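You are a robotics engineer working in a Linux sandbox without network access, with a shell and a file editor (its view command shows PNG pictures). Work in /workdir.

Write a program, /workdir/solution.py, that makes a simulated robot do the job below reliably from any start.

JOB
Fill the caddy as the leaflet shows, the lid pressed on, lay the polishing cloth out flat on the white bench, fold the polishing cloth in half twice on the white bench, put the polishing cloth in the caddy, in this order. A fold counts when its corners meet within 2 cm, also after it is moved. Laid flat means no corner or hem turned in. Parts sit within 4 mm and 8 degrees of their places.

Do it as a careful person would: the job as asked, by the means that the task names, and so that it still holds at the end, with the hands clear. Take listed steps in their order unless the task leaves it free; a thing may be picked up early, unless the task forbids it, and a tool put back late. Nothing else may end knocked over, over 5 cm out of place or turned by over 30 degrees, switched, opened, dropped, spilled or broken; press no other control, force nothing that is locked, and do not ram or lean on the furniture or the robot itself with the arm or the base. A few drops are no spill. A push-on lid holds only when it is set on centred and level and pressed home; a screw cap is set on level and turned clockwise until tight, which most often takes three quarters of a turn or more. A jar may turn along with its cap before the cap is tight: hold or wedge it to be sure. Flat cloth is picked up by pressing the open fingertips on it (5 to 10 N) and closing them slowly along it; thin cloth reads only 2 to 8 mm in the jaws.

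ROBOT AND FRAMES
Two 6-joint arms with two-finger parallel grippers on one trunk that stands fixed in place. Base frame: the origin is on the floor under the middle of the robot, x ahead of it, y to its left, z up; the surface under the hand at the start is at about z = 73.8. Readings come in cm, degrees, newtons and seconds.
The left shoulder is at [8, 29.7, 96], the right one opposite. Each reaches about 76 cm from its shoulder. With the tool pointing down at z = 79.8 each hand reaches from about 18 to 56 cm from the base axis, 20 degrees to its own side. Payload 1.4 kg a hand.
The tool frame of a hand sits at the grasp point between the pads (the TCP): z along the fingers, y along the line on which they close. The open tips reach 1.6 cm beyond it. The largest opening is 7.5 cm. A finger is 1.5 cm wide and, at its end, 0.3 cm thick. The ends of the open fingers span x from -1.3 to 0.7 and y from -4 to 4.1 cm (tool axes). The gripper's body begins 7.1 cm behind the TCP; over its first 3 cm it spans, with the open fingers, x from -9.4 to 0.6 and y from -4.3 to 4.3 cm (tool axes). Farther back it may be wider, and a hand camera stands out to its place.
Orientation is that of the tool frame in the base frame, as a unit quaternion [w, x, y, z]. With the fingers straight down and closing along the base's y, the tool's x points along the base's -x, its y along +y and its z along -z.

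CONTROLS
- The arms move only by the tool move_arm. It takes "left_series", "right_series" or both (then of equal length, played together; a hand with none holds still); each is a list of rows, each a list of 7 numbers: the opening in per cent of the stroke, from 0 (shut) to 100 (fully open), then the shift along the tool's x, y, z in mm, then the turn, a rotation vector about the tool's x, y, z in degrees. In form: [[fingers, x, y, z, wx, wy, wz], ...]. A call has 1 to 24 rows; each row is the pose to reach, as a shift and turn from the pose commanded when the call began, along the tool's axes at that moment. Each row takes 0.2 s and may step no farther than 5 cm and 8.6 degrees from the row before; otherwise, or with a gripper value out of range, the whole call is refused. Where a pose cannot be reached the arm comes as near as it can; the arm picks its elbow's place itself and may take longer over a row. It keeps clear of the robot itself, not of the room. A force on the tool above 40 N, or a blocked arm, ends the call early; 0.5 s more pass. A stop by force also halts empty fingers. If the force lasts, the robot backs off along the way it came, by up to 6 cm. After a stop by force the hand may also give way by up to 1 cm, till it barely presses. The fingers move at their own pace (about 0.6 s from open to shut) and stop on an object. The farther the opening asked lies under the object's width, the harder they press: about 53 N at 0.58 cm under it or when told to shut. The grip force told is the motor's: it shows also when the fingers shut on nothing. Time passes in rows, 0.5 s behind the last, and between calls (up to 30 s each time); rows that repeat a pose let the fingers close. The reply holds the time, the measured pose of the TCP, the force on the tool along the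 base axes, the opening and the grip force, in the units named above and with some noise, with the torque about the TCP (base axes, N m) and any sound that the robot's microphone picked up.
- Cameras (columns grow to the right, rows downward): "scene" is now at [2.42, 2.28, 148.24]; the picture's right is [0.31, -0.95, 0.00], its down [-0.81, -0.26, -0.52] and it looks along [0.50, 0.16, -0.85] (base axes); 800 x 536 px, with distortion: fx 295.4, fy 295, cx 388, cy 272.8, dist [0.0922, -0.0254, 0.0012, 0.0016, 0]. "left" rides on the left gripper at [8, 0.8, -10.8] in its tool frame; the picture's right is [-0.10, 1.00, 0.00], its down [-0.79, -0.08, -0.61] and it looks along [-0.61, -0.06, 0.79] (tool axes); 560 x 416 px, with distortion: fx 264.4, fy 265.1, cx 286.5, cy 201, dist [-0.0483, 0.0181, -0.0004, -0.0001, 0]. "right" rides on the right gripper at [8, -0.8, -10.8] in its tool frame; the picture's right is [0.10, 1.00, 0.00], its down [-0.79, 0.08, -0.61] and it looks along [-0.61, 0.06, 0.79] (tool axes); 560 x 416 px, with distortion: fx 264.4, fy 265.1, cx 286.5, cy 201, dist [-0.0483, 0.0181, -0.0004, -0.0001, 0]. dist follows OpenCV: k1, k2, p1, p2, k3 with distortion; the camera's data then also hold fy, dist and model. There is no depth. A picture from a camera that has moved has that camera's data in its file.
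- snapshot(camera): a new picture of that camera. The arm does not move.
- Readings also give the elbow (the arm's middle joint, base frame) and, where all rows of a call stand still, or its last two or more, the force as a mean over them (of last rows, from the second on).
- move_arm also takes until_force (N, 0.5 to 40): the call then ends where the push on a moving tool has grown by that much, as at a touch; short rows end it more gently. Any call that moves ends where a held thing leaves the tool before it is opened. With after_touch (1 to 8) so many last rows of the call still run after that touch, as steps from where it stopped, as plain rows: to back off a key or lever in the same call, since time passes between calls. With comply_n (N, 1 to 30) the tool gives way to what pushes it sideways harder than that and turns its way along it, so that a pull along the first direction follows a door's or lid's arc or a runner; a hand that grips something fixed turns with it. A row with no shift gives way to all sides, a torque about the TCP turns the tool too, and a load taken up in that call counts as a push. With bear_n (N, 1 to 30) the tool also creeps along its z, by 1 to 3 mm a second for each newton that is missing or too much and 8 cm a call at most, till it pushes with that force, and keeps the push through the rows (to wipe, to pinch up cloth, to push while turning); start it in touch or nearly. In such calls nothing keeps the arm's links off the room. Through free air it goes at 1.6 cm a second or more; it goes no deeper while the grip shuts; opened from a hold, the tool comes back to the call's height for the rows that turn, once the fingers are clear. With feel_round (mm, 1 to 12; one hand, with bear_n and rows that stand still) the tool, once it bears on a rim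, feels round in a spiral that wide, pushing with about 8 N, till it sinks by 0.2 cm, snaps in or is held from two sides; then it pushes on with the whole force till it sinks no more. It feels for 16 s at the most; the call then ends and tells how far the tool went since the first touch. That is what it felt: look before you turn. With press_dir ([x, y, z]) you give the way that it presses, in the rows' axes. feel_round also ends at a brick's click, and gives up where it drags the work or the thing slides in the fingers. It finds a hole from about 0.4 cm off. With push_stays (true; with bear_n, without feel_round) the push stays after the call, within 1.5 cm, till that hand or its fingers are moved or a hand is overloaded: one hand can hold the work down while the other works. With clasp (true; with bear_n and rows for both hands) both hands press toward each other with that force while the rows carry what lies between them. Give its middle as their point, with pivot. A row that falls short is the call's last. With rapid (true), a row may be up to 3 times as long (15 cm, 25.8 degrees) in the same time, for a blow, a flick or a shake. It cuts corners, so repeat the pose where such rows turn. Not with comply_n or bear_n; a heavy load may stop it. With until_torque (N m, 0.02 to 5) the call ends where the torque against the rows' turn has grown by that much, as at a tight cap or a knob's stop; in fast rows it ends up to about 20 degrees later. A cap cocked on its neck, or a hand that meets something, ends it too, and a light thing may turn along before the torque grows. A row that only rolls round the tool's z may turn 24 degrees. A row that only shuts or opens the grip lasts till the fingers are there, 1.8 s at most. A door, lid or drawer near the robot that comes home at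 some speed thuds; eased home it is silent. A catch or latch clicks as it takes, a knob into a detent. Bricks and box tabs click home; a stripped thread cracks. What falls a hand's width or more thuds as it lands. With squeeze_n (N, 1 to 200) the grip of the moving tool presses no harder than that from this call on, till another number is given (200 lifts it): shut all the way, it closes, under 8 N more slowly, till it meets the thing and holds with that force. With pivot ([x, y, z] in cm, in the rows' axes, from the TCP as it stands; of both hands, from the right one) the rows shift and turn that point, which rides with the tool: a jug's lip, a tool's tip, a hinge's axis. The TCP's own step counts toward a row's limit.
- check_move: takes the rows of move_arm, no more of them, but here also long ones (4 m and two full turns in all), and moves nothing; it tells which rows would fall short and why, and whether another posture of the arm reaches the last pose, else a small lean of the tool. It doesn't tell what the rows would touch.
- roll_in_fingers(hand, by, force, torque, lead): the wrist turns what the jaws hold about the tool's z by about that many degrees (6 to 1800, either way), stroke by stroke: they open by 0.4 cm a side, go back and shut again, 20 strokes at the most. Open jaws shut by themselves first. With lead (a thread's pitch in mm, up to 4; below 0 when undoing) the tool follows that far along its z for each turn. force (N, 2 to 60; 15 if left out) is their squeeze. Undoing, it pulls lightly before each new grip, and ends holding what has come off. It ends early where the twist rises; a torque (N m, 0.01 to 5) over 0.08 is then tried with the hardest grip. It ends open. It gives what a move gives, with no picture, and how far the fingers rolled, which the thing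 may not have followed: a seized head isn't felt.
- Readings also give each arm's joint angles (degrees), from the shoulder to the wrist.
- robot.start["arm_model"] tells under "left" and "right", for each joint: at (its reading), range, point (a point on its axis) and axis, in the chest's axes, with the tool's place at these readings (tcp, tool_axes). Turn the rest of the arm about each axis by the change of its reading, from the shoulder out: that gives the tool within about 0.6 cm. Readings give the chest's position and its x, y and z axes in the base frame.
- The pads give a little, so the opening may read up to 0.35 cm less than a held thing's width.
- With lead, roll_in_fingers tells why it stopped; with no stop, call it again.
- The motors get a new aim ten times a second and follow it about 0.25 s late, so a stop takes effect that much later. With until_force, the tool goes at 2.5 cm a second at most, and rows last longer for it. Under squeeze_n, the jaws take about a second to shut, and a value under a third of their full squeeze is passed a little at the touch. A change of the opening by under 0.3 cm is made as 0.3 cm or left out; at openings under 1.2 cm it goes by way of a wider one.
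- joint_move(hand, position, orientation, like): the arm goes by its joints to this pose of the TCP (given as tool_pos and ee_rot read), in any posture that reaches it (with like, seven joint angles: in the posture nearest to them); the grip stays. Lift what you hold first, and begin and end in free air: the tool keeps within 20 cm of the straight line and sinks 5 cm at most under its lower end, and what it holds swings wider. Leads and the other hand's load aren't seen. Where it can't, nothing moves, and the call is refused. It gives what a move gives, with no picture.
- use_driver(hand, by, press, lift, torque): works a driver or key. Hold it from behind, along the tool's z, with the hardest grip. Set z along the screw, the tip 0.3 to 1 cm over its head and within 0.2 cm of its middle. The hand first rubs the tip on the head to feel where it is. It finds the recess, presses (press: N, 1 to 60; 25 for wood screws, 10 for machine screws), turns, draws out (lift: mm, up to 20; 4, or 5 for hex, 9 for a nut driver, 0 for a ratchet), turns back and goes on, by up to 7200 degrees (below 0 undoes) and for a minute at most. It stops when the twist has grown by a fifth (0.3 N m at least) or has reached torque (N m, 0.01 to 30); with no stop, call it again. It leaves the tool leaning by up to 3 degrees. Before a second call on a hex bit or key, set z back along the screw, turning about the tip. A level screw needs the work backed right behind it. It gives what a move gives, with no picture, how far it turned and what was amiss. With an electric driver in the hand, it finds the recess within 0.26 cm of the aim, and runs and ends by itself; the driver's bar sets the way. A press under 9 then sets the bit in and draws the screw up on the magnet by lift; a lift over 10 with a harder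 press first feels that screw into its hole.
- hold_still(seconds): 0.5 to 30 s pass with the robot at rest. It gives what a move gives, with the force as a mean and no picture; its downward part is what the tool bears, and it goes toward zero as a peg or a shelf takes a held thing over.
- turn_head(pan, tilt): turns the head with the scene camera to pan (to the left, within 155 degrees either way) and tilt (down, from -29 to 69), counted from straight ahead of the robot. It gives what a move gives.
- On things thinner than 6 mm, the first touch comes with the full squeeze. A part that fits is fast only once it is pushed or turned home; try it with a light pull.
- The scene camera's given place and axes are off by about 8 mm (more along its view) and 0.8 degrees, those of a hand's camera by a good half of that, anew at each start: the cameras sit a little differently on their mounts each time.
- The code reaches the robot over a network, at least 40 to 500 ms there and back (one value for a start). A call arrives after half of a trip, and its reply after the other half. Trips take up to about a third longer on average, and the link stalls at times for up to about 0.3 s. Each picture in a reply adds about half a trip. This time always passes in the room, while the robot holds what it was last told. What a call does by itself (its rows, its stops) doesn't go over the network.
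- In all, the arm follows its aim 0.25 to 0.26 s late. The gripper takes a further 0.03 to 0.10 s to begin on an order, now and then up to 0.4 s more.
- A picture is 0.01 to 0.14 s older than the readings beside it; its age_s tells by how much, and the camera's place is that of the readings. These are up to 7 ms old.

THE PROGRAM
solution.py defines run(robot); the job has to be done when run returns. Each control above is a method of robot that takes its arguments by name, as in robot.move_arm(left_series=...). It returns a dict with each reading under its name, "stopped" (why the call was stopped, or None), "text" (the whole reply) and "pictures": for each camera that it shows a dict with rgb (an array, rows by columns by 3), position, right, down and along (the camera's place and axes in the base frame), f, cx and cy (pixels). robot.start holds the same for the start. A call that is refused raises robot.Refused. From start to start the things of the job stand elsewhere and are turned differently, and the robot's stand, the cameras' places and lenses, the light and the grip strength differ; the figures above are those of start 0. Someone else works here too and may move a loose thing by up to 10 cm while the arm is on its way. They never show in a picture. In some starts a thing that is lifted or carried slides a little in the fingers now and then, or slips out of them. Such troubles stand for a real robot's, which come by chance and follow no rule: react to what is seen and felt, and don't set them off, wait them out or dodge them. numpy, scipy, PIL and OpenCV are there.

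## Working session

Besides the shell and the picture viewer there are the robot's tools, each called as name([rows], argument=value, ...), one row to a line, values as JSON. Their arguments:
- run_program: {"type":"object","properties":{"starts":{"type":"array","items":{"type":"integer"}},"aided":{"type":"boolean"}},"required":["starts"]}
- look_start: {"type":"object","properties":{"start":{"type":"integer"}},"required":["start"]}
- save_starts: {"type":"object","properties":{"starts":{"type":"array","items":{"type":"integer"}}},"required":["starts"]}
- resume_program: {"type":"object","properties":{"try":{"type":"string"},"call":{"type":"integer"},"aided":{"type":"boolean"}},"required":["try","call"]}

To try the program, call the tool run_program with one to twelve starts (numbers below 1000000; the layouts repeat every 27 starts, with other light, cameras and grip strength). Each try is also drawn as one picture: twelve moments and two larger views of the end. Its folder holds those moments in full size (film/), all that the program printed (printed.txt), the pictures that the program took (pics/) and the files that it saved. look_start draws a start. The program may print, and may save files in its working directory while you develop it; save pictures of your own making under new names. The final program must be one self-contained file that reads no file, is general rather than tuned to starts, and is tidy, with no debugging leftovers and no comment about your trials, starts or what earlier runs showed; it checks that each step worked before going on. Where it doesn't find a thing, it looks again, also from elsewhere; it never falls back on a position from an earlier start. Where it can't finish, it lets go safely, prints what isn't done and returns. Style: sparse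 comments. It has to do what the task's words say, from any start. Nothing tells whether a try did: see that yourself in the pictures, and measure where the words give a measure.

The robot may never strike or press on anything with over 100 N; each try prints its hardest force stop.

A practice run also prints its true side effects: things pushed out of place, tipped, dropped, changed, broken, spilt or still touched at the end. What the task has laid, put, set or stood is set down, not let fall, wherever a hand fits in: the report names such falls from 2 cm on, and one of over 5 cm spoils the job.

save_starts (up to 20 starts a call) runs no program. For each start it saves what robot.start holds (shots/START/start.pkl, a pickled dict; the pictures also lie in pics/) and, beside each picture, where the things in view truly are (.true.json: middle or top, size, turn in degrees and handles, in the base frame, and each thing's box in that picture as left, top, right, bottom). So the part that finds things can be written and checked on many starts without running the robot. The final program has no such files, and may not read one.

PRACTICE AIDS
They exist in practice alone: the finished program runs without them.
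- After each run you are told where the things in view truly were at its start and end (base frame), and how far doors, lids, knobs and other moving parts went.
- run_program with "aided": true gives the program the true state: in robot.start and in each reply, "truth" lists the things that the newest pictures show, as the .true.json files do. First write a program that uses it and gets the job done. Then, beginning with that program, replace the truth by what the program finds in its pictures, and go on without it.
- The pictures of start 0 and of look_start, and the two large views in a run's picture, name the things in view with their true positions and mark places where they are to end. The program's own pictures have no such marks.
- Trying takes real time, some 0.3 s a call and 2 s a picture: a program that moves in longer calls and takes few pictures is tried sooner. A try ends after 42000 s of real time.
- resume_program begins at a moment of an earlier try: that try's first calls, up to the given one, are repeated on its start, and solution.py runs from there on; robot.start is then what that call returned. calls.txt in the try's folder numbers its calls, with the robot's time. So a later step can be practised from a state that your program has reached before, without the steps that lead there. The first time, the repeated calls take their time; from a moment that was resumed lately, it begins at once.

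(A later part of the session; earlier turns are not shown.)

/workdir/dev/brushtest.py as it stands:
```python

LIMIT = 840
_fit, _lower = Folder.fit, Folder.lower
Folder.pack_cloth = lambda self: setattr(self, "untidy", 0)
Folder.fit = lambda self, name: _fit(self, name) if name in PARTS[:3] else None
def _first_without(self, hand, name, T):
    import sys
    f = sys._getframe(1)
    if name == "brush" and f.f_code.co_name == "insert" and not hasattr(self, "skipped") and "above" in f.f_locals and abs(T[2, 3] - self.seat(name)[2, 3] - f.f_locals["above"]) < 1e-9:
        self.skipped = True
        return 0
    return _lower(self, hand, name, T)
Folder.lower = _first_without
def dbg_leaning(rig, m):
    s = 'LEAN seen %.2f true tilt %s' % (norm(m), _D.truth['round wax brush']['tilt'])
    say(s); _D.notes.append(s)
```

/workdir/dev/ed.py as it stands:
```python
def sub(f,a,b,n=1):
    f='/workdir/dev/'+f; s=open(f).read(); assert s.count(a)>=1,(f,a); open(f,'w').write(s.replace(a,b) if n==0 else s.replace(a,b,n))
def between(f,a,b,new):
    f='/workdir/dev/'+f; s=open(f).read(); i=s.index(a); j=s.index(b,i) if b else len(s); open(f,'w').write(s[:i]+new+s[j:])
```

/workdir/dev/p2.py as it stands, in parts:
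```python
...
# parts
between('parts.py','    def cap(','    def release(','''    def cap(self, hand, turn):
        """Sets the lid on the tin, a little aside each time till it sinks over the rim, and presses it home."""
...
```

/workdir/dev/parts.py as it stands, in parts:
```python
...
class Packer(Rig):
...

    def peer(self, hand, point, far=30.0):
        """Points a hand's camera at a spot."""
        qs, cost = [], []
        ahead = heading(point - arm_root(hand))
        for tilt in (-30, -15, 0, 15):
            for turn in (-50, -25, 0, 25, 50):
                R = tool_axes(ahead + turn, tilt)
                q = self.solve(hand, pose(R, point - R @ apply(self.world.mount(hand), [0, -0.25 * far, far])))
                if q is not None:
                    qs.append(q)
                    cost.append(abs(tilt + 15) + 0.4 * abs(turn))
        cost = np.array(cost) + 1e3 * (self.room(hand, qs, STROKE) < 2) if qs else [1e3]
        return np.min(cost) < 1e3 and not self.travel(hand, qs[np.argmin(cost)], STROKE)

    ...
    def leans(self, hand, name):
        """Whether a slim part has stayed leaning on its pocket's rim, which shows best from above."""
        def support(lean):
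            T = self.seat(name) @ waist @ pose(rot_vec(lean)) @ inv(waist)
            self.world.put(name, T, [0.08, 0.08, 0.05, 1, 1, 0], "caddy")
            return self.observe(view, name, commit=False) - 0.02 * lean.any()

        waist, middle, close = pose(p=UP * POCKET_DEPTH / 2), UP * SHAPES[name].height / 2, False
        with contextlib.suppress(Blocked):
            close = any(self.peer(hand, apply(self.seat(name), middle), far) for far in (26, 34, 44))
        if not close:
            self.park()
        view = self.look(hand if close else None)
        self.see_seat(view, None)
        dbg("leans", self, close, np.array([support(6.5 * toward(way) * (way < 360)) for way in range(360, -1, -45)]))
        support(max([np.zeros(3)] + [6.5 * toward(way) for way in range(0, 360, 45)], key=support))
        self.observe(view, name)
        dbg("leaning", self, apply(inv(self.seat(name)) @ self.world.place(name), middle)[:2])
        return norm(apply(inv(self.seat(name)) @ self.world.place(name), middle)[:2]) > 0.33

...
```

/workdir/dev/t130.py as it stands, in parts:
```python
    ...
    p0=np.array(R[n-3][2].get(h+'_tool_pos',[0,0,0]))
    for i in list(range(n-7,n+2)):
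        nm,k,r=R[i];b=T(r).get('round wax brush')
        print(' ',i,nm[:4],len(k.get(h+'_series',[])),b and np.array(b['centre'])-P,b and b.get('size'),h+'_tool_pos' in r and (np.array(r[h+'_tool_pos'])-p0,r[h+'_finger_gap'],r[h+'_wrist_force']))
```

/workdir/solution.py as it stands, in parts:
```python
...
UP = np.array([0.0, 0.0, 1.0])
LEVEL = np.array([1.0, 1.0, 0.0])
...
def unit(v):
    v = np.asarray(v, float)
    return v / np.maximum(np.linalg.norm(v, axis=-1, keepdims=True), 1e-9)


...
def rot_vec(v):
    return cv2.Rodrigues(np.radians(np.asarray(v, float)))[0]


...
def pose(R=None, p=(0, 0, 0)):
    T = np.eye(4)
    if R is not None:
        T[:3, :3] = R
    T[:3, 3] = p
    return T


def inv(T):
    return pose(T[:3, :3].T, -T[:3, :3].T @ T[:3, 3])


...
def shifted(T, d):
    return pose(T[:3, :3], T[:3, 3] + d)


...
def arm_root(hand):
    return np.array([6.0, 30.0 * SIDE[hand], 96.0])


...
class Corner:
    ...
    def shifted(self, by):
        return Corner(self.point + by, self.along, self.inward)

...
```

run_program(starts=[250,183,148,198,182,244,259,252,230,305,218,265], aided=true)

```text
start 250: the program crashed; ended at 318 s after 240 calls; force stops 0; side effects: none; picture: runs/144_start250/film.png
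truly, at the start (base frame, cm): caddy middle [52.6, -18.3, 75.3], turned -96.0 degrees; beeswax tin middle [61.0, 22.5, 76.0], turned 18.0 degrees; round wax brush middle [63.4, 15.0, 79.3], turned 146.0 degrees; small oil flask middle [53.5, 7.9, 78.0], turned -13.0 degrees; cork block middle [45.1, 14.4, 76.2], turned -10.0 degrees; tin lid middle [53.1, 30.2, 74.4], turned -84.0 degrees; polishing cloth middle [38.9, 42.1, 76.2], its own corners [[42.2, 38.3, 73.9], [48.1, 46.8, 74.7], [40.7, 46.5, 78.2], [27.1, 41.1, 74.0]], 20% lying open; white bench top [60.2, 15.0, 73.8], turned -82.0 degrees; caddy top [48.6, -18.0, 74.4], turned -96.0 degrees; brush stand middle [55.3, 1.1, 75.0], turned -82.0 degrees
truly, at the end (base frame, cm): caddy middle [52.6, -18.3, 75.3], turned -96.0 degrees; beeswax tin middle [64.1, -12.2, 76.6], turned -38.0 degrees; round wax brush middle [63.5, -17.4, 79.9], turned 93.0 degrees; small oil flask middle [53.5, 7.9, 78.0], turned -13.0 degrees; cork block middle [45.1, 14.4, 76.2], turned -10.0 degrees; tin lid middle [64.1, -12.2, 78.5], turned -149.0 degrees; polishing cloth middle [38.9, 42.1, 76.2], its own corners [[42.2, 38.3, 73.9], [48.1, 46.8, 74.7], [40.7, 46.5, 78.2], [27.1, 41.1, 74.0]], 20% lying open; white bench top [60.2, 15.0, 73.8], turned -82.0 degrees; caddy top [48.6, -18.0, 74.4], turned -96.0 degrees
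tin@68 lid@115 135:the place for the brush wasn't reached LEAN seen 0.04 true tilt 0 brush@238 flask@238 cork@238 MEET [10.4 15.2] all 21.8 xy 21.8 real 389s
Traceback (most recent call last):
  File "solution.py", line 3426, in run
    raise RuntimeError("partial practice build")
RuntimeError: partial practice build

start 183: the program crashed; ended at 153 s after 97 calls; force stops 0; side effects: none; picture: runs/144_start183/film.png
truly, at the start (base frame, cm): caddy middle [48.9, -29.8, 75.4], turned 85.0 degrees; beeswax tin middle [57.4, 13.4, 76.1], turned -168.0 degrees; round wax brush middle [56.5, -3.1, 79.4], turned -52.0 degrees; small oil flask middle [39.2, 1.6, 78.0], turned 110.0 degrees; cork block middle [48.6, -1.1, 76.3], turned -41.0 degrees; tin lid middle [36.3, 15.2, 74.4], turned 3.0 degrees; polishing cloth middle [41.7, 32.4, 76.2], its own corners [[44.0, 28.5, 74.0], [51.4, 32.6, 75.7], [41.0, 37.0, 75.3], [31.4, 27.8, 74.0]], 19% lying open; white bench top [59.1, 3.0, 73.9], turned -87.0 degrees; caddy top [52.8, -30.2, 74.5], turned 85.0 degrees; brush stand middle [52.9, -10.3, 75.1], turned -87.0 degrees
truly, at the end (base frame, cm): caddy middle [48.9, -29.8, 75.4], turned 85.0 degrees; beeswax tin middle [37.4, -36.0, 76.7], turned 146.0 degrees; round wax brush middle [37.9, -30.8, 80.0], turned -87.0 degrees; small oil flask middle [39.2, 1.6, 78.0], turned 110.0 degrees; cork block middle [48.6, -1.1, 76.3], turned -41.0 degrees; tin lid middle [37.4, -36.0, 78.6], turned -63.0 degrees; polishing cloth middle [41.7, 32.4, 76.2], its own corners [[44.0, 28.5, 74.0], [51.4, 32.6, 75.7], [41.0, 37.0, 75.3], [31.4, 27.8, 74.0]], 19% lying open; white bench top [59.1, 3.0, 73.9], turned -87.0 degrees; caddy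 top [52.9, -30.1, 74.5], turned 85.0 degrees
tin@38 lid@70 LEAN seen 0.05 true tilt 0 brush@95 flask@95 cork@95 MEET [12.6 11.3] all 20.6 xy 20.6 real 188s
Traceback (most recent call last):
  File "solution.py", line 3426, in run
    raise RuntimeError("partial practice build")
RuntimeError: partial practice build

start 148: the program crashed; ended at 169 s after 116 calls; force stops 0; side effects: none; picture: runs/144_start148/film.png
truly, at the start (base frame, cm): caddy middle [46.6, -20.2, 74.8], turned -76.0 degrees; beeswax tin middle [49.7, 26.5, 75.5], turned -121.0 degrees; round wax brush middle [31.2, -4.3, 78.8], turned 30.0 degrees; small oil flask middle [47.0, 7.0, 77.5], turned -4.0 degrees; cork block middle [35.0, 3.6, 75.7], turned 107.0 degrees; tin lid middle [38.8, 22.8, 73.9], turned -49.0 degrees; polishing cloth middle [34.1, 40.9, 75.3], its own corners [[38.1, 38.1, 73.4], [41.9, 45.0, 75.5], [31.1, 41.5, 78.7], [23.0, 36.2, 73.4]], 21% lying open; white bench top [56.2, 13.3, 73.4], turned -80.0 degrees; caddy top [42.7, -21.1, 73.9], turned -76.0 degrees; brush stand middle [51.7, -0.7, 74.5], turned -80.0 degrees
truly, at the end (base frame, cm): caddy middle [46.6, -20.2, 74.8], turned -76.0 degrees; beeswax tin middle [55.3, -10.7, 76.1], turned -153.0 degrees; round wax brush middle [56.6, -15.5, 79.4], turned -6.0 degrees; small oil flask middle [47.0, 7.0, 77.5], turned -4.0 degrees; cork block middle [35.0, 3.6, 75.7], turned 107.0 degrees; tin lid middle [55.3, -10.7, 78.0], turned -129.0 degrees; polishing cloth middle [34.1, 40.9, 75.3], its own corners [[38.1, 38.1, 73.4], [41.9, 45.0, 75.5], [31.1, 41.5, 78.7], [23.0, 36.2, 73.4]], 21% lying open; white bench top [56.2, 13.3, 73.4], turned -80.0 degrees; caddy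 top [42.7, -21.1, 73.9], turned -76.0 degrees
tin@60 64:the lid wasn't where it had been seen lid@90 LEAN seen 0.06 true tilt 0 brush@114 flask@114 cork@114 MEET [ 8.2 11. ] all 21.0 xy 20.8 real 207s
Traceback (most recent call last):
  File "solution.py", line 3426, in run
    raise RuntimeError("partial practice build")
RuntimeError: partial practice build

start 198: the program crashed; ended at 209 s after 122 calls; force stops 0; side effects: none; picture: runs/144_start198/film.png
truly, at the start (base frame, cm): caddy middle [50.2, -45.2, 74.9], turned -102.0 degrees; beeswax tin middle [47.3, -7.4, 75.6], turned 157.0 degrees; round wax brush middle [47.3, -15.4, 78.9], turned -65.0 degrees; small oil flask middle [56.3, -12.9, 77.5], turned -119.0 degrees; cork block middle [34.8, -8.0, 75.8], turned -176.0 degrees; tin lid middle [68.1, -8.0, 73.9], turned -56.0 degrees; polishing cloth middle [46.3, 16.8, 75.4], its own corners [[48.3, 12.4, 73.5], [53.8, 18.0, 74.3], [46.2, 22.1, 75.0], [32.5, 16.7, 73.5]], 24% lying open; white bench top [63.6, -11.7, 73.4], turned -99.0 degrees; caddy top [46.2, -44.3, 74.0], turned -102.0 degrees; brush stand middle [54.8, -23.5, 74.6], turned -99.0 degrees
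truly, at the end (base frame, cm): caddy middle [50.2, -45.2, 74.9], turned -102.0 degrees; beeswax tin middle [62.3, -40.4, 76.2], turned 85.0 degrees; round wax brush middle [61.2, -45.4, 79.5], turned -96.0 degrees; small oil flask middle [56.3, -12.9, 77.5], turned -119.0 degrees; cork block middle [34.8, -8.0, 75.8], turned -176.0 degrees; tin lid middle [62.3, -40.4, 78.1], turned -68.0 degrees; polishing cloth middle [46.3, 16.8, 75.4], its own corners [[48.3, 12.4, 73.5], [53.8, 18.0, 74.3], [46.2, 22.1, 75.0], [32.5, 16.7, 73.5]], 24% lying open; white bench top [63.6, -11.7, 73.4], turned -99.0 degrees; caddy top [46.2, -44.3, 74.0], turned -102.0 degrees
tin@45 lid@92 LEAN seen 0.07 true tilt 0 brush@120 flask@120 cork@120 MEET [ 7.9 14.8] all 21.4 xy 21.3 real 232s
Traceback (most recent call last):
  File "solution.py", line 3426, in run
    raise RuntimeError("partial practice build")
RuntimeError: partial practice build

start 182: the program crashed; ended at 165 s after 98 calls; force stops 0; side effects: none; picture: runs/144_start182/film.png
truly, at the start (base frame, cm): caddy middle [54.7, -29.8, 75.8], turned -99.0 degrees; beeswax tin middle [55.5, 11.2, 76.5], turned 168.0 degrees; round wax brush middle [65.0, -6.9, 79.8], turned -145.0 degrees; small oil flask middle [67.5, 3.7, 78.4], turned -41.0 degrees; cork block middle [44.9, -8.5, 76.7], turned 156.0 degrees; tin lid middle [49.4, 1.6, 74.8], turned 81.0 degrees; polishing cloth middle [46.5, 22.4, 76.4], its own corners [[51.8, 20.7, 74.3], [56.8, 24.5, 77.0], [46.6, 27.8, 77.2], [34.5, 20.6, 74.3]], 21% lying open; white bench top [63.6, 0.8, 74.3], turned -89.0 degrees; caddy top [50.8, -29.2, 74.8], turned -99.0 degrees; brush stand middle [56.9, -12.3, 75.5], turned -89.0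 degrees
truly, at the end (base frame, cm): caddy middle [54.7, -29.8, 75.8], turned -99.0 degrees; beeswax tin middle [66.6, -24.3, 77.1], turned 134.0 degrees; round wax brush middle [65.7, -29.4, 80.4], turned -163.0 degrees; small oil flask middle [67.5, 3.7, 78.4], turned -41.0 degrees; cork block middle [44.9, -8.5, 76.7], turned 156.0 degrees; tin lid middle [66.6, -24.3, 78.9], turned 44.0 degrees; polishing cloth middle [46.5, 22.4, 76.4], its own corners [[51.8, 20.7, 74.3], [56.8, 24.5, 77.0], [46.6, 27.8, 77.2], [34.5, 20.6, 74.3]], 21% lying open; white bench top [63.6, 0.8, 74.3], turned -89.0 degrees; caddy top [50.8, -29.2, 74.8], turned -99.0 degrees
tin@35 lid@71 LEAN seen 0.02 true tilt 0 brush@97 flask@97 cork@97 MEET [ 6.8 14.4] all 22.8 xy 22.6 real 195s
Traceback (most recent call last):
  File "solution.py", line 3426, in run
    raise RuntimeError("partial practice build")
RuntimeError: partial practice build

start 244: the program crashed; ended at 116 s after 86 calls; force stops 0; side effects: none; picture: runs/144_start244/film.png
truly, at the start (base frame, cm): caddy middle [57.6, -25.3, 76.5], turned 84.0 degrees; beeswax tin middle [39.9, 17.4, 77.2], turned 6.0 degrees; round wax brush middle [66.3, 0.0, 80.5], turned 35.0 degrees; small oil flask middle [38.0, -6.7, 79.1], turned 163.0 degrees; cork block middle [42.2, 6.4, 77.4], turned 29.0 degrees; tin lid middle [54.7, 7.5, 75.5], turned -123.0 degrees; polishing cloth middle [43.7, 34.3, 77.4], its own corners [[47.2, 31.8, 75.1], [53.9, 35.9, 76.7], [45.5, 39.7, 76.9], [31.7, 33.5, 75.1]], 21% lying open; white bench top [63.7, 6.3, 75.0], turned -85.0 degrees; caddy top [61.6, -25.8, 75.6], turned 84.0 degrees; brush stand middle [63.5, -3.5, 76.2], turned -76.0 degrees
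truly, at the end (base frame, cm): caddy middle [57.8, -25.3, 76.5], turned 84.0 degrees; beeswax tin middle [46.2, -31.5, 77.8], turned -50.0 degrees; round wax brush middle [46.7, -26.3, 81.1], turned 13.0 degrees; small oil flask middle [38.0, -6.7, 79.1], turned 163.0 degrees; cork block middle [35.9, 7.6, 77.4], turned 30.0 degrees; tin lid middle [46.2, -31.5, 79.7], turned -159.0 degrees; polishing cloth middle [43.7, 34.3, 77.4], its own corners [[47.2, 31.8, 75.1], [53.9, 35.9, 76.7], [45.5, 39.7, 76.9], [31.7, 33.5, 75.1]], 21% lying open; white bench top [63.7, 6.3, 75.0], turned -85.0 degrees; caddy top [61.7, -25.8, 75.6], turned 84.0 degrees
tin@34 lid@57 LEAN seen 0.06 true tilt 0 brush@84 flask@84 cork@84 MEET [ 8.  15.2] all 22.4 xy 22.3 real 150s
Traceback (most recent call last):
  File "solution.py", line 3426, in run
    raise RuntimeError("partial practice build")
RuntimeError: partial practice build

start 259: the program crashed; ended at 182 s after 138 calls; force stops 0; side effects: none; picture: runs/144_start259/film.png
truly, at the start (base frame, cm): caddy middle [54.6, -19.7, 75.3], turned 94.0 degrees; beeswax tin middle [45.6, 10.5, 76.0], turned 47.0 degrees; round wax brush middle [62.2, 10.4, 79.3], turned 76.0 degrees; small oil flask middle [38.2, 17.0, 78.0], turned -49.0 degrees; cork block middle [54.8, 17.3, 76.2], turned 5.0 degrees; tin lid middle [36.6, 6.4, 74.4], turned 66.0 degrees; polishing cloth middle [34.1, 40.9, 76.3], its own corners [[36.5, 37.6, 73.9], [43.2, 41.5, 75.7], [31.9, 44.9, 78.3], [22.1, 39.5, 73.9]], 18% lying open; white bench top [57.1, 13.8, 73.8], turned -76.0 degrees; caddy top [58.6, -19.4, 74.4], turned 94.0 degrees; brush stand middle [53.6, -0.5, 75.0], turned -76.0 degrees; leaflet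 middle [74.6, 19.9, 87.1], turned -76.0 degrees
truly, at the end (base frame, cm): caddy middle [54.6, -19.7, 75.3], turned 94.0 degrees; beeswax tin middle [44.4, -27.5, 76.6], turned 48.0 degrees; round wax brush middle [43.9, -22.3, 79.9], turned 40.0 degrees; small oil flask middle [38.2, 17.0, 78.0], turned -49.0 degrees; cork block middle [54.8, 17.3, 76.2], turned 5.0 degrees; tin lid middle [44.4, -27.5, 78.5], turned 39.0 degrees; polishing cloth middle [34.1, 40.9, 76.3], its own corners [[36.5, 37.6, 73.9], [43.2, 41.5, 75.7], [31.9, 44.9, 78.3], [22.1, 39.5, 73.9]], 18% lying open; white bench top [57.1, 13.8, 73.8], turned -76.0 degrees; caddy top [58.6, -19.4, 74.4], turned 94.0 degrees
19:the tin wasn't where it had been seen tin@41 lid@89 LEAN seen 0.02 true tilt 0 brush@137 flask@137 cork@137 MEET [ 8. 12.] all 21.3 xy 21.2 real 233s
Traceback (most recent call last):
  File "solution.py", line 3426, in run
    raise RuntimeError("partial practice build")
RuntimeError: partial practice build

start 252: the program crashed; ended at 146 s after 105 calls; force stops 0; side effects: none; picture: runs/144_start252/film.png
truly, at the start (base frame, cm): caddy middle [50.2, -45.2, 74.7], turned -102.0 degrees; beeswax tin middle [47.3, -7.4, 75.4], turned 157.0 degrees; round wax brush middle [47.3, -15.4, 78.7], turned -65.0 degrees; small oil flask middle [56.3, -12.9, 77.4], turned -119.0 degrees; cork block middle [34.8, -8.0, 75.6], turned -176.0 degrees; tin lid middle [68.1, -8.0, 73.8], turned -56.0 degrees; polishing cloth middle [46.3, 16.8, 75.2], its own corners [[48.3, 12.4, 73.3], [53.8, 18.0, 74.1], [46.2, 22.1, 74.9], [32.5, 16.7, 73.3]], 24% lying open; white bench top [63.6, -11.7, 73.2], turned -99.0 degrees; caddy top [46.2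, -44.3, 73.8], turned -102.0 degrees; brush stand middle [54.8, -23.5, 74.4], turned -99.0 degrees
truly, at the end (base frame, cm): caddy middle [50.2, -45.2, 74.7], turned -102.0 degrees; beeswax tin middle [62.4, -40.3, 76.0], turned 86.0 degrees; round wax brush middle [61.2, -45.3, 79.3], turned -94.0 degrees; small oil flask middle [56.3, -12.9, 77.4], turned -119.0 degrees; cork block middle [34.8, -8.0, 75.6], turned -176.0 degrees; tin lid middle [62.4, -40.3, 77.9], turned -68.0 degrees; polishing cloth middle [46.3, 16.8, 75.2], its own corners [[48.3, 12.4, 73.3], [53.8, 18.0, 74.1], [46.2, 22.1, 74.9], [32.5, 16.7, 73.3]], 24% lying open; white bench top [63.6, -11.7, 73.2], turned -99.0 degrees; caddy top [46.3, -44.3, 73.8], turned -102.0 degrees
tin@40 lid@68 LEAN seen 0.03 true tilt 0 brush@103 flask@103 cork@103 MEET [ 7.9 14.8] all 21.4 xy 21.3 real 181s
Traceback (most recent call last):
  File "solution.py", line 3426, in run
    raise RuntimeError("partial practice build")
RuntimeError: partial practice build

start 230: the program crashed; ended at 180 s after 126 calls; force stops 0; side effects: none; picture: runs/144_start230/film.png
truly, at the start (base frame, cm): caddy middle [50.2, -36.1, 75.8], turned -97.0 degrees; beeswax tin middle [51.2, 0.6, 76.5], turned 15.0 degrees; round wax brush middle [64.7, -13.8, 79.8], turned -127.0 degrees; small oil flask middle [34.9, -18.2, 78.4], turned 148.0 degrees; cork block middle [42.6, -12.4, 76.7], turned 74.0 degrees; tin lid middle [37.1, 2.1, 74.8], turned -96.0 degrees; polishing cloth middle [47.1, 21.7, 76.6], its own corners [[51.0, 19.1, 74.3], [58.5, 24.7, 76.9], [47.0, 27.3, 74.3], [37.0, 15.6, 74.3]], 21% lying open; white bench top [63.0, -1.7, 74.3], turned -94.0 degrees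; caddy top [46.2, -35.6, 74.8], turned -97.0 degrees; brush stand middle [55.2, -14.1, 75.5], turned -94.0 degrees
truly, at the end (base frame, cm): caddy middle [50.2, -36.1, 75.8], turned -97.0 degrees; beeswax tin middle [61.7, -30.1, 77.1], turned -23.0 degrees; round wax brush middle [61.2, -35.3, 80.4], turned -154.0 degrees; small oil flask middle [34.9, -18.2, 78.4], turned 148.0 degrees; cork block middle [42.6, -12.4, 76.7], turned 74.0 degrees; tin lid middle [61.7, -30.1, 78.9], turned -143.0 degrees; polishing cloth middle [47.1, 21.7, 76.6], its own corners [[51.0, 19.1, 74.3], [58.5, 24.7, 76.9], [47.0, 27.3, 74.3], [37.0, 15.6, 74.3]], 21% lying open; white bench top [63.0, -1.7, 74.3], turned -94.0 degrees; caddy top [46.2, -35.6, 74.8], turned -97.0 degrees
tin@64 lid@89 LEAN seen 0.03 true tilt 0 brush@124 flask@124 cork@124 MEET [14.4 12.1] all 23.5 xy 23.3 real 215s
Traceback (most recent call last):
  File "solution.py", line 3426, in run
    raise RuntimeError("partial practice build")
RuntimeError: partial practice build

start 305: the program crashed; ended at 167 s after 128 calls; force stops 0; side effects: none; picture: runs/144_start305/film.png
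truly, at the start (base frame, cm): caddy middle [43.3, -35.8, 75.1], turned 95.0 degrees; beeswax tin middle [40.4, -9.2, 75.8], turned -154.0 degrees; round wax brush middle [62.6, -11.0, 79.1], turned -18.0 degrees; small oil flask middle [43.5, -20.6, 77.8], turned 171.0 degrees; cork block middle [62.1, 7.3, 76.0], turned 7.0 degrees; tin lid middle [54.2, 1.4, 74.2], turned 74.0 degrees; polishing cloth middle [45.7, 29.8, 75.7], its own corners [[49.3, 26.7, 73.7], [53.8, 34.4, 76.7], [46.0, 34.9, 74.8], [32.7, 26.7, 73.7]], 24% lying open; white bench top [60.1, -1.3, 73.6], turned -88.0 degrees; caddy top [47.2, -35.4, 74.2], turned 95.0 degrees; brush stand middle [53.6, -14.5, 74.8], turned -88.0 degrees
truly, at the end (base frame, cm): caddy middle [43.3, -35.8, 75.1], turned 95.0 degrees; beeswax tin middle [33.3, -44.0, 76.4], turned 152.0 degrees; round wax brush middle [32.7, -38.7, 79.7], turned -83.0 degrees; small oil flask middle [43.5, -20.6, 77.8], turned 171.0 degrees; cork block middle [62.1, 7.3, 76.0], turned 7.0 degrees; tin lid middle [33.3, -44.0, 78.3], turned 10.0 degrees; polishing cloth middle [45.7, 29.8, 75.7], its own corners [[49.3, 26.7, 73.7], [53.8, 34.4, 76.7], [46.0, 34.9, 74.8], [32.7, 26.7, 73.7]], 24% lying open; white bench top [60.1, -1.3, 73.6], turned -88.0 degrees; caddy top [47.2, -35.4, 74.2], turned 95.0 degrees
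tin@59 lid@93 LEAN seen 0.05 true tilt 0 brush@126 flask@126 cork@126 MEET [ 9.4 15.7] all 22.7 xy 22.5 real 223s
Traceback (most recent call last):
  File "solution.py", line 3426, in run
    raise RuntimeError("partial practice build")
RuntimeError: partial practice build

start 218: the program crashed; ended at 180 s after 135 calls; force stops 0; side effects: none; picture: runs/144_start218/film.png
truly, at the start (base frame, cm): caddy middle [26.8, -52.5, 75.8], turned 68.0 degrees; beeswax tin middle [38.2, -18.4, 76.5], turned -167.0 degrees; round wax brush middle [53.4, -19.3, 79.8], turned 17.0 degrees; small oil flask middle [28.1, -30.6, 78.4], turned 9.0 degrees; cork block middle [41.6, -31.0, 76.7], turned -120.0 degrees; tin lid middle [34.0, -8.0, 74.8], turned 152.0 degrees; polishing cloth middle [53.7, 6.4, 76.4], its own corners [[54.5, 0.0, 74.4], [61.5, 0.0, 75.7], [57.8, 9.8, 75.2], [43.5, 9.5, 74.4]], 19% lying open; white bench top [52.1, -30.3, 74.3], turned -122.0 degrees; caddy top [30.5, -54.0, 74.9], turned 68.0 degrees; brush stand middle [39.3, -37.7, 75.5], turned -122.0 degrees; leaflet middle [64.8, -48.5, 87.5], turned -119.0 degrees
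truly, at the end (base frame, cm): caddy middle [26.8, -52.5, 75.8], turned 68.0 degrees; beeswax tin middle [13.9, -55.1, 77.1], turned 110.0 degrees; round wax brush middle [16.0, -50.2, 80.4], turned -25.0 degrees; small oil flask middle [28.1, -30.6, 78.4], turned 9.0 degrees; cork block middle [41.6, -31.0, 76.7], turned -120.0 degrees; tin lid middle [13.9, -55.1, 79.0], turned 50.0 degrees; polishing cloth middle [53.7, 6.4, 76.4], its own corners [[54.5, 0.0, 74.4], [61.5, 0.0, 75.7], [57.8, 9.8, 75.2], [43.5, 9.5, 74.4]], 19% lying open; white bench top [52.1, -30.3, 74.3], turned -122.0 degrees; caddy top [30.5, -54.0, 74.9], turned 68.0 degrees; sawdust sack middle [-10.2, -81.7, 83.4]; black bag middle [-29.1, -73.3, 80.7]; base block middle [-45.7, -74.2, 89.5], turned -96.0 degrees; base block middle [-46.0, -74.3, 86.3], turned -95.0 degrees; base block middle [-46.4, -74.5, 83.1], turned -100.0 degrees; base block middle [-46.7, -74.6, 79.9], turned -93.0 degrees
tin@33 lid@110 LEAN seen 0.06 true tilt 0 brush@133 flask@133 cork@133 MEET [ 7.1 14.3] all 20.4 xy 20.4 real 230s
Traceback (most recent call last):
  File "solution.py", line 3426, in run
    raise RuntimeError("partial practice build")
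RuntimeError: partial practice build

start 265: the program crashed; ended at 143 s after 123 calls; force stops 0; side effects: none; picture: runs/144_start265/film.png
truly, at the start (base frame, cm): caddy middle [37.8, -38.7, 75.8], turned -92.0 degrees; beeswax tin middle [59.3, -17.8, 76.5], turned -5.0 degrees; round wax brush middle [40.4, -19.7, 79.8], turned 166.0 degrees; small oil flask middle [34.5, -13.6, 78.5], turned -110.0 degrees; cork block middle [64.3, 2.1, 76.7], turned 156.0 degrees; tin lid middle [40.7, 4.2, 74.9], turned -155.0 degrees; polishing cloth middle [47.4, 19.4, 77.0], its own corners [[50.7, 15.6, 74.4], [56.8, 23.1, 77.3], [46.9, 23.5, 76.8], [34.1, 18.7, 74.4]], 22% lying open; white bench top [58.3, -10.1, 74.3], turned -98.0 degrees; caddy top [33.8, -38.5, 74.9], turned -92.0 degrees; brush stand middle [49.7, -22.1, 75.5], turned -98.0 degrees
truly, at the end (base frame, cm): caddy middle [37.8, -38.7, 75.8], turned -92.0 degrees; beeswax tin middle [48.9, -31.8, 77.1], turned -28.0 degrees; round wax brush middle [48.8, -37.0, 80.4], turned 144.0 degrees; small oil flask middle [34.5, -13.6, 78.5], turned -110.0 degrees; cork block middle [64.3, 2.1, 76.7], turned 156.0 degrees; tin lid middle [48.9, -31.8, 79.0], turned 113.0 degrees; polishing cloth middle [47.4, 19.4, 77.0], its own corners [[50.7, 15.6, 74.4], [56.8, 23.1, 77.3], [46.9, 23.5, 76.8], [34.1, 18.7, 74.4]], 22% lying open; white bench top [58.3, -10.1, 74.3], turned -98.0 degrees; caddy top [33.8, -38.5, 74.9], turned -92.0 degrees
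tin@56 lid@89 LEAN seen 0.03 true tilt 0 brush@121 flask@121 cork@121 MEET [10.1 13.9] all 23.3 xy 23.1 real 193s
Traceback (most recent call last):
  File "solution.py", line 3426, in run
    raise RuntimeError("partial practice build")
RuntimeError: partial practice build
```

```bash
cd /workdir; sed -i "s/b and b.get('size')/b and b.get('tilt')/; s/range(n-7,n+2)/range(n-10,n-1)/" dev/t130.py; python dev/t130.py $(cd runs; ls -d 144_*) | sed 's/array//g' | cut -c1-130 | tail -n +2; grep -h "leans" runs/144_*/log.txt
```

```text
runs/144_start148 -0.57 right 24 50 40 False
  104 snap 0 [-0.2  -0.15  2.6 ] 0 False
  105 move 2 [ 0.   -0.05  2.6 ] 0 (([-0.27, -0.03, -2.34]), 2.78, [-7.6, -2.6, -0.8])
  106 snap 0 [ 0.   -0.05  2.6 ] 0 False
  107 move 4 [-0.1   0.05  1.1 ] 1 (([-0.32,  0.04, -3.79]), 2.78, [0.6, -0.2, 1.1])
  108 snap 0 [-0.1   0.05  1.1 ] 1 False
  109 move 5 [0.   0.15 0.1 ] 1 (([-0.17, -0.07, -4.91]), 2.78, [3.8, 1.2, 4.8])
  110 move 3 [0.   0.15 0.  ] 0 (([-0.18,  0.03, -4.83]), 3.78, [0.3, 0.3, -0.6])
  111 move 7 [0.   0.15 0.  ] 0 (([0., 0., 0.]), 3.78, [-0.3, 1.1, -2.9])
  112 snap 0 [0.   0.15 0.  ] 0 False
runs/144_start182 -1.74 right 42 20 80 False
  87 snap 0 [0.22 0.11 2.2 ] 1 False
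  88 move 4 [0.12 0.11 1.1 ] 1 (([-0.51, -0.05, -4.23]), 2.77, [-9.9, -0.7, 1.3])
  89 snap 0 [0.12 0.11 1.1 ] 1 False
  90 move 6 [0.22 0.11 0.  ] 1 (([-0.35, -0.07, -5.38]), 2.77, [-2.3, -0.2, 2.3])
  91 move 4 [0.22 0.11 0.  ] 2 (([-0.31, -0.04, -5.37]), 2.77, [-0.3, 0.1, 3.7])
  92 move 5 [0.42 0.11 0.  ] 4 (([ 0.02, -0.03, -5.43]), 2.77, [0.3, -0.6, 4.3])
  93 move 3 [0.12 0.01 0.  ] 2 (([-0.04, -0.04, -6.13]), 3.76, [0.3, -0.5, 2.2])
  94 move 8 [0.02 0.11 0.  ] 0 (([0., 0., 0.]), 3.76, [0.1, 0.0, -2.4])
  95 snap 0 [0.02 0.11 0.  ] 0 False
runs/144_start183 -1.14 right 34 30 240 False
  85 move 2 [0.13 0.05 2.4 ] 0 (([-0.95, -0.04, -3.11]), 2.79, [-4.3, -0.7, 0.3])
  86 snap 0 [0.13 0.05 2.4 ] 0 False
  87 move 4 [0.13 0.05 1.3 ] 0 (([-1.03, -0.1 , -4.2 ]), 2.79, [0.1, 0.6, 2.6])
  88 snap 0 [0.13 0.05 1.3 ] 0 False
  89 move 6 [0.13 0.05 0.  ] 1 (([-0.98, -0.12, -5.51]), 2.79, [-3.1, 0.2, 6.1])
  90 move 4 [0.33 0.05 0.  ] 5 (([-0.37, -0.02, -5.53]), 2.79, [-1.5, -1.2, 7.5])
  91 move 3 [-0.07 -0.05  0.  ] 1 (([-0.33, -0.07, -5.46]), 3.77, [-0.8, -0.2, 0.5])
  92 move 6 [-0.07  0.05  0.  ] 0 (([0., 0., 0.]), 3.77, [1.5, -0.2, -2.5])
  93 snap 0 [-0.07  0.05  0.  ] 0 False
runs/144_start198 -1.14 right 34 20 70 False
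  110 move 2 [0.12 0.09 2.6 ] 0 (([-0.06, -0.1 , -2.51]), 2.81, [-7.6, 3.0, -0.9])
  111 snap 0 [0.12 0.09 2.6 ] 0 False
  112 move 4 [0.12 0.09 1.5 ] 1 (([-0.01,  0.05, -3.55]), 2.81, [5.6, -2.3, 2.4])
  113 snap 0 [0.02 0.09 1.5 ] 1 False
  114 move 6 [0.12 0.09 0.  ] 0 (([-0.05, -0.03, -5.11]), 2.81, [0.0, 0.1, 3.4])
  115 move 4 [0.12 0.09 0.  ] 1 (([-0.03, -0.11, -5.15]), 2.81, [1.7, -0.3, 4.2])
  116 move 3 [0.02 0.09 0.  ] 0 (([ 0.  , -0.04, -5.08]), 3.8, [1.2, 0.0, 0.4])
  117 move 7 [0.02 0.09 0.  ] 0 (([0., 0., 0.]), 3.8, [-1.6, 0.9, -3.4])
  118 snap 0 [0.02 0.09 0.  ] 0 False
runs/144_start218 -0.24 right 12 10 250 False
  123 move 2 [ 0.06 -0.09  2.6 ] 0 (([-0.01, -0.03, -2.49]), 2.81, [1.7, -4.2, 1.2])
  124 snap 0 [ 0.06 -0.09  2.6 ] 0 False
  125 move 4 [ 0.06 -0.09  1.3 ] 1 (([-0.09, -0.05, -3.75]), 2.81, [0.4, -0.1, 1.8])
  126 snap 0 [ 0.06 -0.09  1.3 ] 1 False
  127 move 6 [ 0.06 -0.09  0.  ] 1 (([-0.07, -0.09, -5.17]), 2.81, [0.5, 0.3, 8.1])
  128 move 4 [ 0.06 -0.09  0.  ] 1 (([-0.09, -0.12, -5.2 ]), 2.81, [0.6, 0.7, 12.9])
  129 move 3 [-0.04  0.11  0.  ] 0 (([-0.11, -0.04, -5.14]), 3.81, [0.3, 2.0, -0.3])
  130 move 7 [-0.04  0.11  0.  ] 0 (([0., 0., 0.]), 3.81, [0.0, 1.1, -2.9])
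  131 snap 0 [-0.04  0.11  0.  ] 0 False
runs/144_start230 -1.14 right 34 20 70 False
  114 move 4 [-0.06  0.13  1.7 ] 1 (([-0.61,  0.11, -3.59]), 2.79, [1.1, -0.4, 2.2])
  115 snap 0 [-0.06  0.13  1.7 ] 1 False
  116 move 3 [0.04 0.13 1.2 ] 1 (([-0.62,  0.06, -4.07]), 2.79, [0.2, 0.1, 1.8])
  117 snap 0 [0.04 0.13 1.2 ] 1 False
  118 move 6 [0.04 0.13 0.  ] 0 (([-0.51,  0.05, -5.32]), 2.79, [1.1, -0.2, 2.7])
  119 move 4 [0.14 0.13 0.  ] 1 (([-0.28,  0.03, -5.34]), 2.79, [2.2, 0.3, 3.5])
  120 move 3 [0.04 0.13 0.  ] 0 (([-0.29,  0.05, -5.44]), 3.8, [0.3, -0.1, 2.9])
  121 move 7 [0.04 0.13 0.  ] 0 (([0., 0., 0.]), 3.8, [7.9, 0.5, -1.6])
  122 snap 0 [0.04 0.13 0.  ] 0 False
runs/144_start244 -2.56 right 49 30 250 False
  74 snap 0 [-0.05 -0.04  2.4 ] 0 False
  75 move 4 [-0.05 -0.04  1.3 ] 2 (([-0.68,  0.01, -4.06]), 2.77, [1.0, 0.8, 2.6])
  76 snap 0 [-0.05 -0.04  1.3 ] 2 False
  77 move 6 [ 0.15 -0.04  0.  ] 4 (([-0.34,  0.02, -5.42]), 2.77, [-1.4, 0.5, 5.1])
  78 move 4 [ 0.35 -0.04  0.  ] 7 (([ 0.06,  0.24, -5.44]), 2.77, [-2.6, 0.2, 4.4])
  79 move 6 [ 0.45 -0.04  0.  ] 7 (([ 0.24,  0.07, -5.47]), 2.77, [-4.7, 1.7, 9.1])
  80 move 3 [-0.15 -0.14  0.  ] 0 (([-0.03,  0.07, -6.42]), 3.77, [0.7, 0.4, 3.3])
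  81 move 8 [-0.15 -0.14  0.  ] 0 (([0., 0., 0.]), 3.77, [0.2, -0.7, -2.5])
  82 snap 0 [-0.15 -0.14  0.  ] 0 False
runs/144_start250 -1.17 right 34 40 50 False
  228 snap 0 [0.65 0.04 2.  ] 9 False
  229 move 3 [0.65 0.04 1.7 ] 9 (([-0.12, -0.24, -3.83]), 2.73, [2.4, 0.0, 2.6])
  230 snap 0 [0.65 0.04 1.7 ] 9 False
  231 move 6 [0.55 0.04 0.4 ] 8 (([-0.23, -0.11, -5.18]), 2.73, [1.3, 1.1, 2.7])
  232 move 4 [0.55 0.04 0.4 ] 8 (([-0.19, -0.22, -5.24]), 2.72, [-5.0, -0.4, 5.2])
  233 move 5 [0.65 0.04 0.4 ] 8 (([-0.14, -0.12, -5.24]), 2.72, [-0.4, 0.6, 5.9])
  234 move 3 [-0.15  0.04  0.1 ] 1 (([-0.14, -0.06, -5.65]), 3.72, [0.8, 0.9, 3.9])
  235 move 7 [-0.05  0.04  0.  ] 0 (([0., 0., 0.]), 3.72, [0.5, -0.5, -2.5])
  236 snap 0 [-0.05  0.04  0.  ] 0 False
runs/144_start252 -1.14 right 34 20 70 False
  93 move 5 [0.02 0.19 1.6 ] 0 (([-0.21,  0.01, -3.76]), 2.78, [-0.6, 0.5, 1.9])
  94 snap 0 [0.02 0.19 1.6 ] 0 False
  95 move 3 [-0.08  0.19  1.1 ] 1 (([-0.32, -0.05, -4.24]), 2.78, [0.0, -0.1, 1.9])
  96 snap 0 [-0.08  0.19  1.1 ] 1 False
  97 move 5 [0.02 0.19 0.1 ] 0 (([-0.2 ,  0.  , -5.38]), 2.78, [-2.9, 0.4, 2.2])
  98 move 4 [0.12 0.19 0.1 ] 0 (([-0.15, -0.03, -5.39]), 2.79, [2.9, -1.2, 6.9])
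  99 move 3 [0.02 0.19 0.1 ] 0 (([-0.13,  0.  , -5.33]), 3.8, [0.3, -0.3, 0.7])
  100 move 7 [0.02 0.19 0.  ] 0 (([0., 0., 0.]), 3.8, [-1.6, 1.2, -2.7])
  101 snap 0 [0.02 0.19 0.  ] 0 False
runs/144_start259 -2.37 left 49 340 -130 False
  127 move 3 [ 0.03 -0.05  1.1 ] 1 (([ 43.72, -22.9 ,  86.75]), 2.79, [-3.4, 5.7, 2.3])
  128 snap 0 [ 0.03 -0.05  1.1 ] 1 False
  129 move 6 [ 0.03 -0.05  0.  ] 1 (([ 43.83, -22.89,  85.62]), 2.79, [-2.0, 3.5, 2.7])
  130 move 4 [ 0.13 -0.15  0.  ] 3 (([ 43.74, -23.22,  85.69]), 2.79, [-1.4, 2.2, 1.2])
  131 move 6 [ 0.23 -0.25  0.1 ] 5 (([ 44.05, -23.35,  85.6 ]), 2.79, [-4.4, 5.3, 4.1])
  132 move 3 [-0.07  0.05  0.  ] 0 (([ 44.  , -23.25,  84.82]), 3.8, [-1.4, 2.2, 2.3])
  133 move 8 [-0.07  0.05  0.  ] 1 (([ 44.06, -23.27,  90.72]), 3.8, [-0.8, 0.7, -3.0])
  134 snap 0 [-0.07  0.05  0.  ] 0 False
  135 move 24 [-0.07  0.15  0.  ] 0 (([ 51.41,  29.17, 112.6 ]), 3.8, [3.7, -0.6, 2.4])
runs/144_start265 -0.00 right 0 20 70 False
  111 snap 0 [0.14 0.08 1.5 ] 0 False
  112 move 3 [0.14 0.08 1.1 ] 1 (([-0.3 ,  0.17, -4.24]), 2.76, [-1.9, -0.2, 1.4])
  113 snap 0 [0.14 0.08 1.1 ] 1 False
  114 move 6 [0.14 0.08 0.  ] 0 (([-0.33,  0.05, -5.31]), 2.76, [2.6, -0.6, 5.1])
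  115 move 4 [0.14 0.08 0.  ] 0 (([-0.31,  0.19, -5.37]), 2.76, [3.0, -0.7, 7.0])
  116 move 5 [0.14 0.08 0.  ] 0 (([-0.32,  0.19, -5.39]), 2.76, [5.5, -0.3, 9.8])
  117 move 3 [0.14 0.08 0.  ] 0 (([-0.08,  0.1 , -6.11]), 3.77, [-0.1, 0.1, 2.6])
  118 move 8 [0.14 0.08 0.  ] 0 (([0., 0., 0.]), 3.77, [1.8, 0.4, 0.8])
  119 snap 0 [0.14 0.08 0.  ] 0 False
runs/144_start305 -1.23 right 34 20 200 False
  116 move 4 [ 0.08 -0.07  1.7 ] 0 (([-0.4 ,  0.32, -4.41]), 2.69, [0.4, 1.5, 2.2])
  117 snap 0 [ 0.08 -0.07  1.7 ] 0 False
  118 move 3 [ 0.08 -0.17  1.2 ] 0 (([-0.38,  0.21, -4.83]), 2.69, [-2.0, 1.0, 1.4])
  119 snap 0 [ 0.08 -0.17  1.2 ] 0 False
  120 move 6 [ 0.08 -0.07  0.  ] 1 (([-0.32,  0.25, -6.06]), 2.69, [-0.8, 1.8, 6.3])
  121 move 4 [ 0.18 -0.27  0.1 ] 3 (([-0.06,  0.02, -6.07]), 2.69, [-1.7, -0.3, 9.1])
  122 move 3 [-0.02 -0.07  0.  ] 0 (([-0.25,  0.09, -6.71]), 3.67, [0.6, -0.4, 2.6])
  123 move 8 [-0.02  0.03  0.  ] 0 (([0., 0., 0.]), 3.67, [0.9, -0.1, -3.5])
  124 snap 0 [-0.02  0.03  0.  ] 0 False
114 164s leans True [0.82 0.58 0.51 0.59 0.58 0.61 0.25 0.59 0.64]
97 162s leans False [0.82 0.75 0.6  0.69 0.78 0.69 0.63 0.67 0.76]
95 148s leans True [0.88 0.4  0.37 0.76 0.66 0.72 0.53 0.41 0.51]
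120 202s leans True [0.73 0.52 0.34 0.43 0.69 0.67 0.28 0.35 0.47]
133 175s leans True [ 1.    0.35  0.48  0.48 -0.02 -0.02  0.48  0.38  0.34]
124 174s leans True [0.76 0.61 0.49 0.66 0.54 0.55 0.39 0.57 0.62]
84 112s leans True [0.89 0.29 0.31 0.72 0.6  0.38 0.57 0.49 0.41]
238 314s leans True [0.74 0.34 0.31 0.48 0.51 0.61 0.34 0.54 0.59]
103 142s leans True [0.85 0.45 0.41 0.45 0.63 0.63 0.33 0.28 0.75]
137 181s leans False [0.93 0.79 0.65 0.52 0.69 0.81 0.46 0.49 0.68]
121 138s leans True [0.83 0.52 0.4  0.5  0.63 0.55 0.43 0.58 0.49]
126 162s leans True [ 1.    0.36  0.28 -0.02 -0.02 -0.02  0.98  0.98  0.66]
```

```bash
cd /workdir/dev; python - <<'E'
from ed import *
sub('parts.py','def peer(self, hand, point, far=30.0):','def peer(self, hand, point, far=30.0, slant=-15):')
sub('parts.py','cost.append(abs(tilt + 15) + 0.4 * abs(turn))','cost.append(abs(tilt - slant) + 0.4 * abs(turn))')
sub('parts.py','middle), far) for far in (26, 34, 44))','middle), far, 5) for far in (26, 34, 44))')
sub('brushtest.py','''        self.skipped = True
        return 0
''','''        self.skipped = True
        seat = self.seat(name)
        out = unit((seat[:3, 3] - arm_root(hand)) * LEVEL)
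        c = pose(p=seat[:3, 3] + UP * 1.2)
        return _lower(self, hand, name, shifted(c @ pose(rot_vec(8 * np.cross(UP, out))) @ inv(c) @ T, -UP * 1.4))
''')
E
python build.py job brushtest && cat >> ../solution.py <<'E'
    raise SystemExit("partial practice build")
E
sed -i 's/raise SystemExit("partial/raise RuntimeError("partial/' ../solution.py
cd ..; for d in runs/143_*; do echo $d $(tail -1 $d/calls.txt) $(( ($(stat -c %Y $d/calls.txt) - $(stat -c %Y $d/pics/000_scene.png)) )); done
```

```text
3428 lines
runs/143_start298 617 1110.8 s move_arm 0
runs/143_start299 662 1218.8 s move_arm 0
runs/143_start300 420 812.2 s move_arm 0
runs/143_start301 1785 3950.0 s move_arm 0
runs/143_start302 841 1802.6 s move_arm 0
runs/143_start303 442 791.8 s move_arm 0
runs/143_start304 4312 8864.5 s move_arm 0
runs/143_start305 593 1135.8 s move_arm 0
runs/143_start306 503 1001.8 s move_arm 0
runs/143_start307 848 1761.7 s move_arm 0
runs/143_start308 416 826.4 s move_arm 0
runs/143_start309 1912 3840.3 s move_arm 0
```

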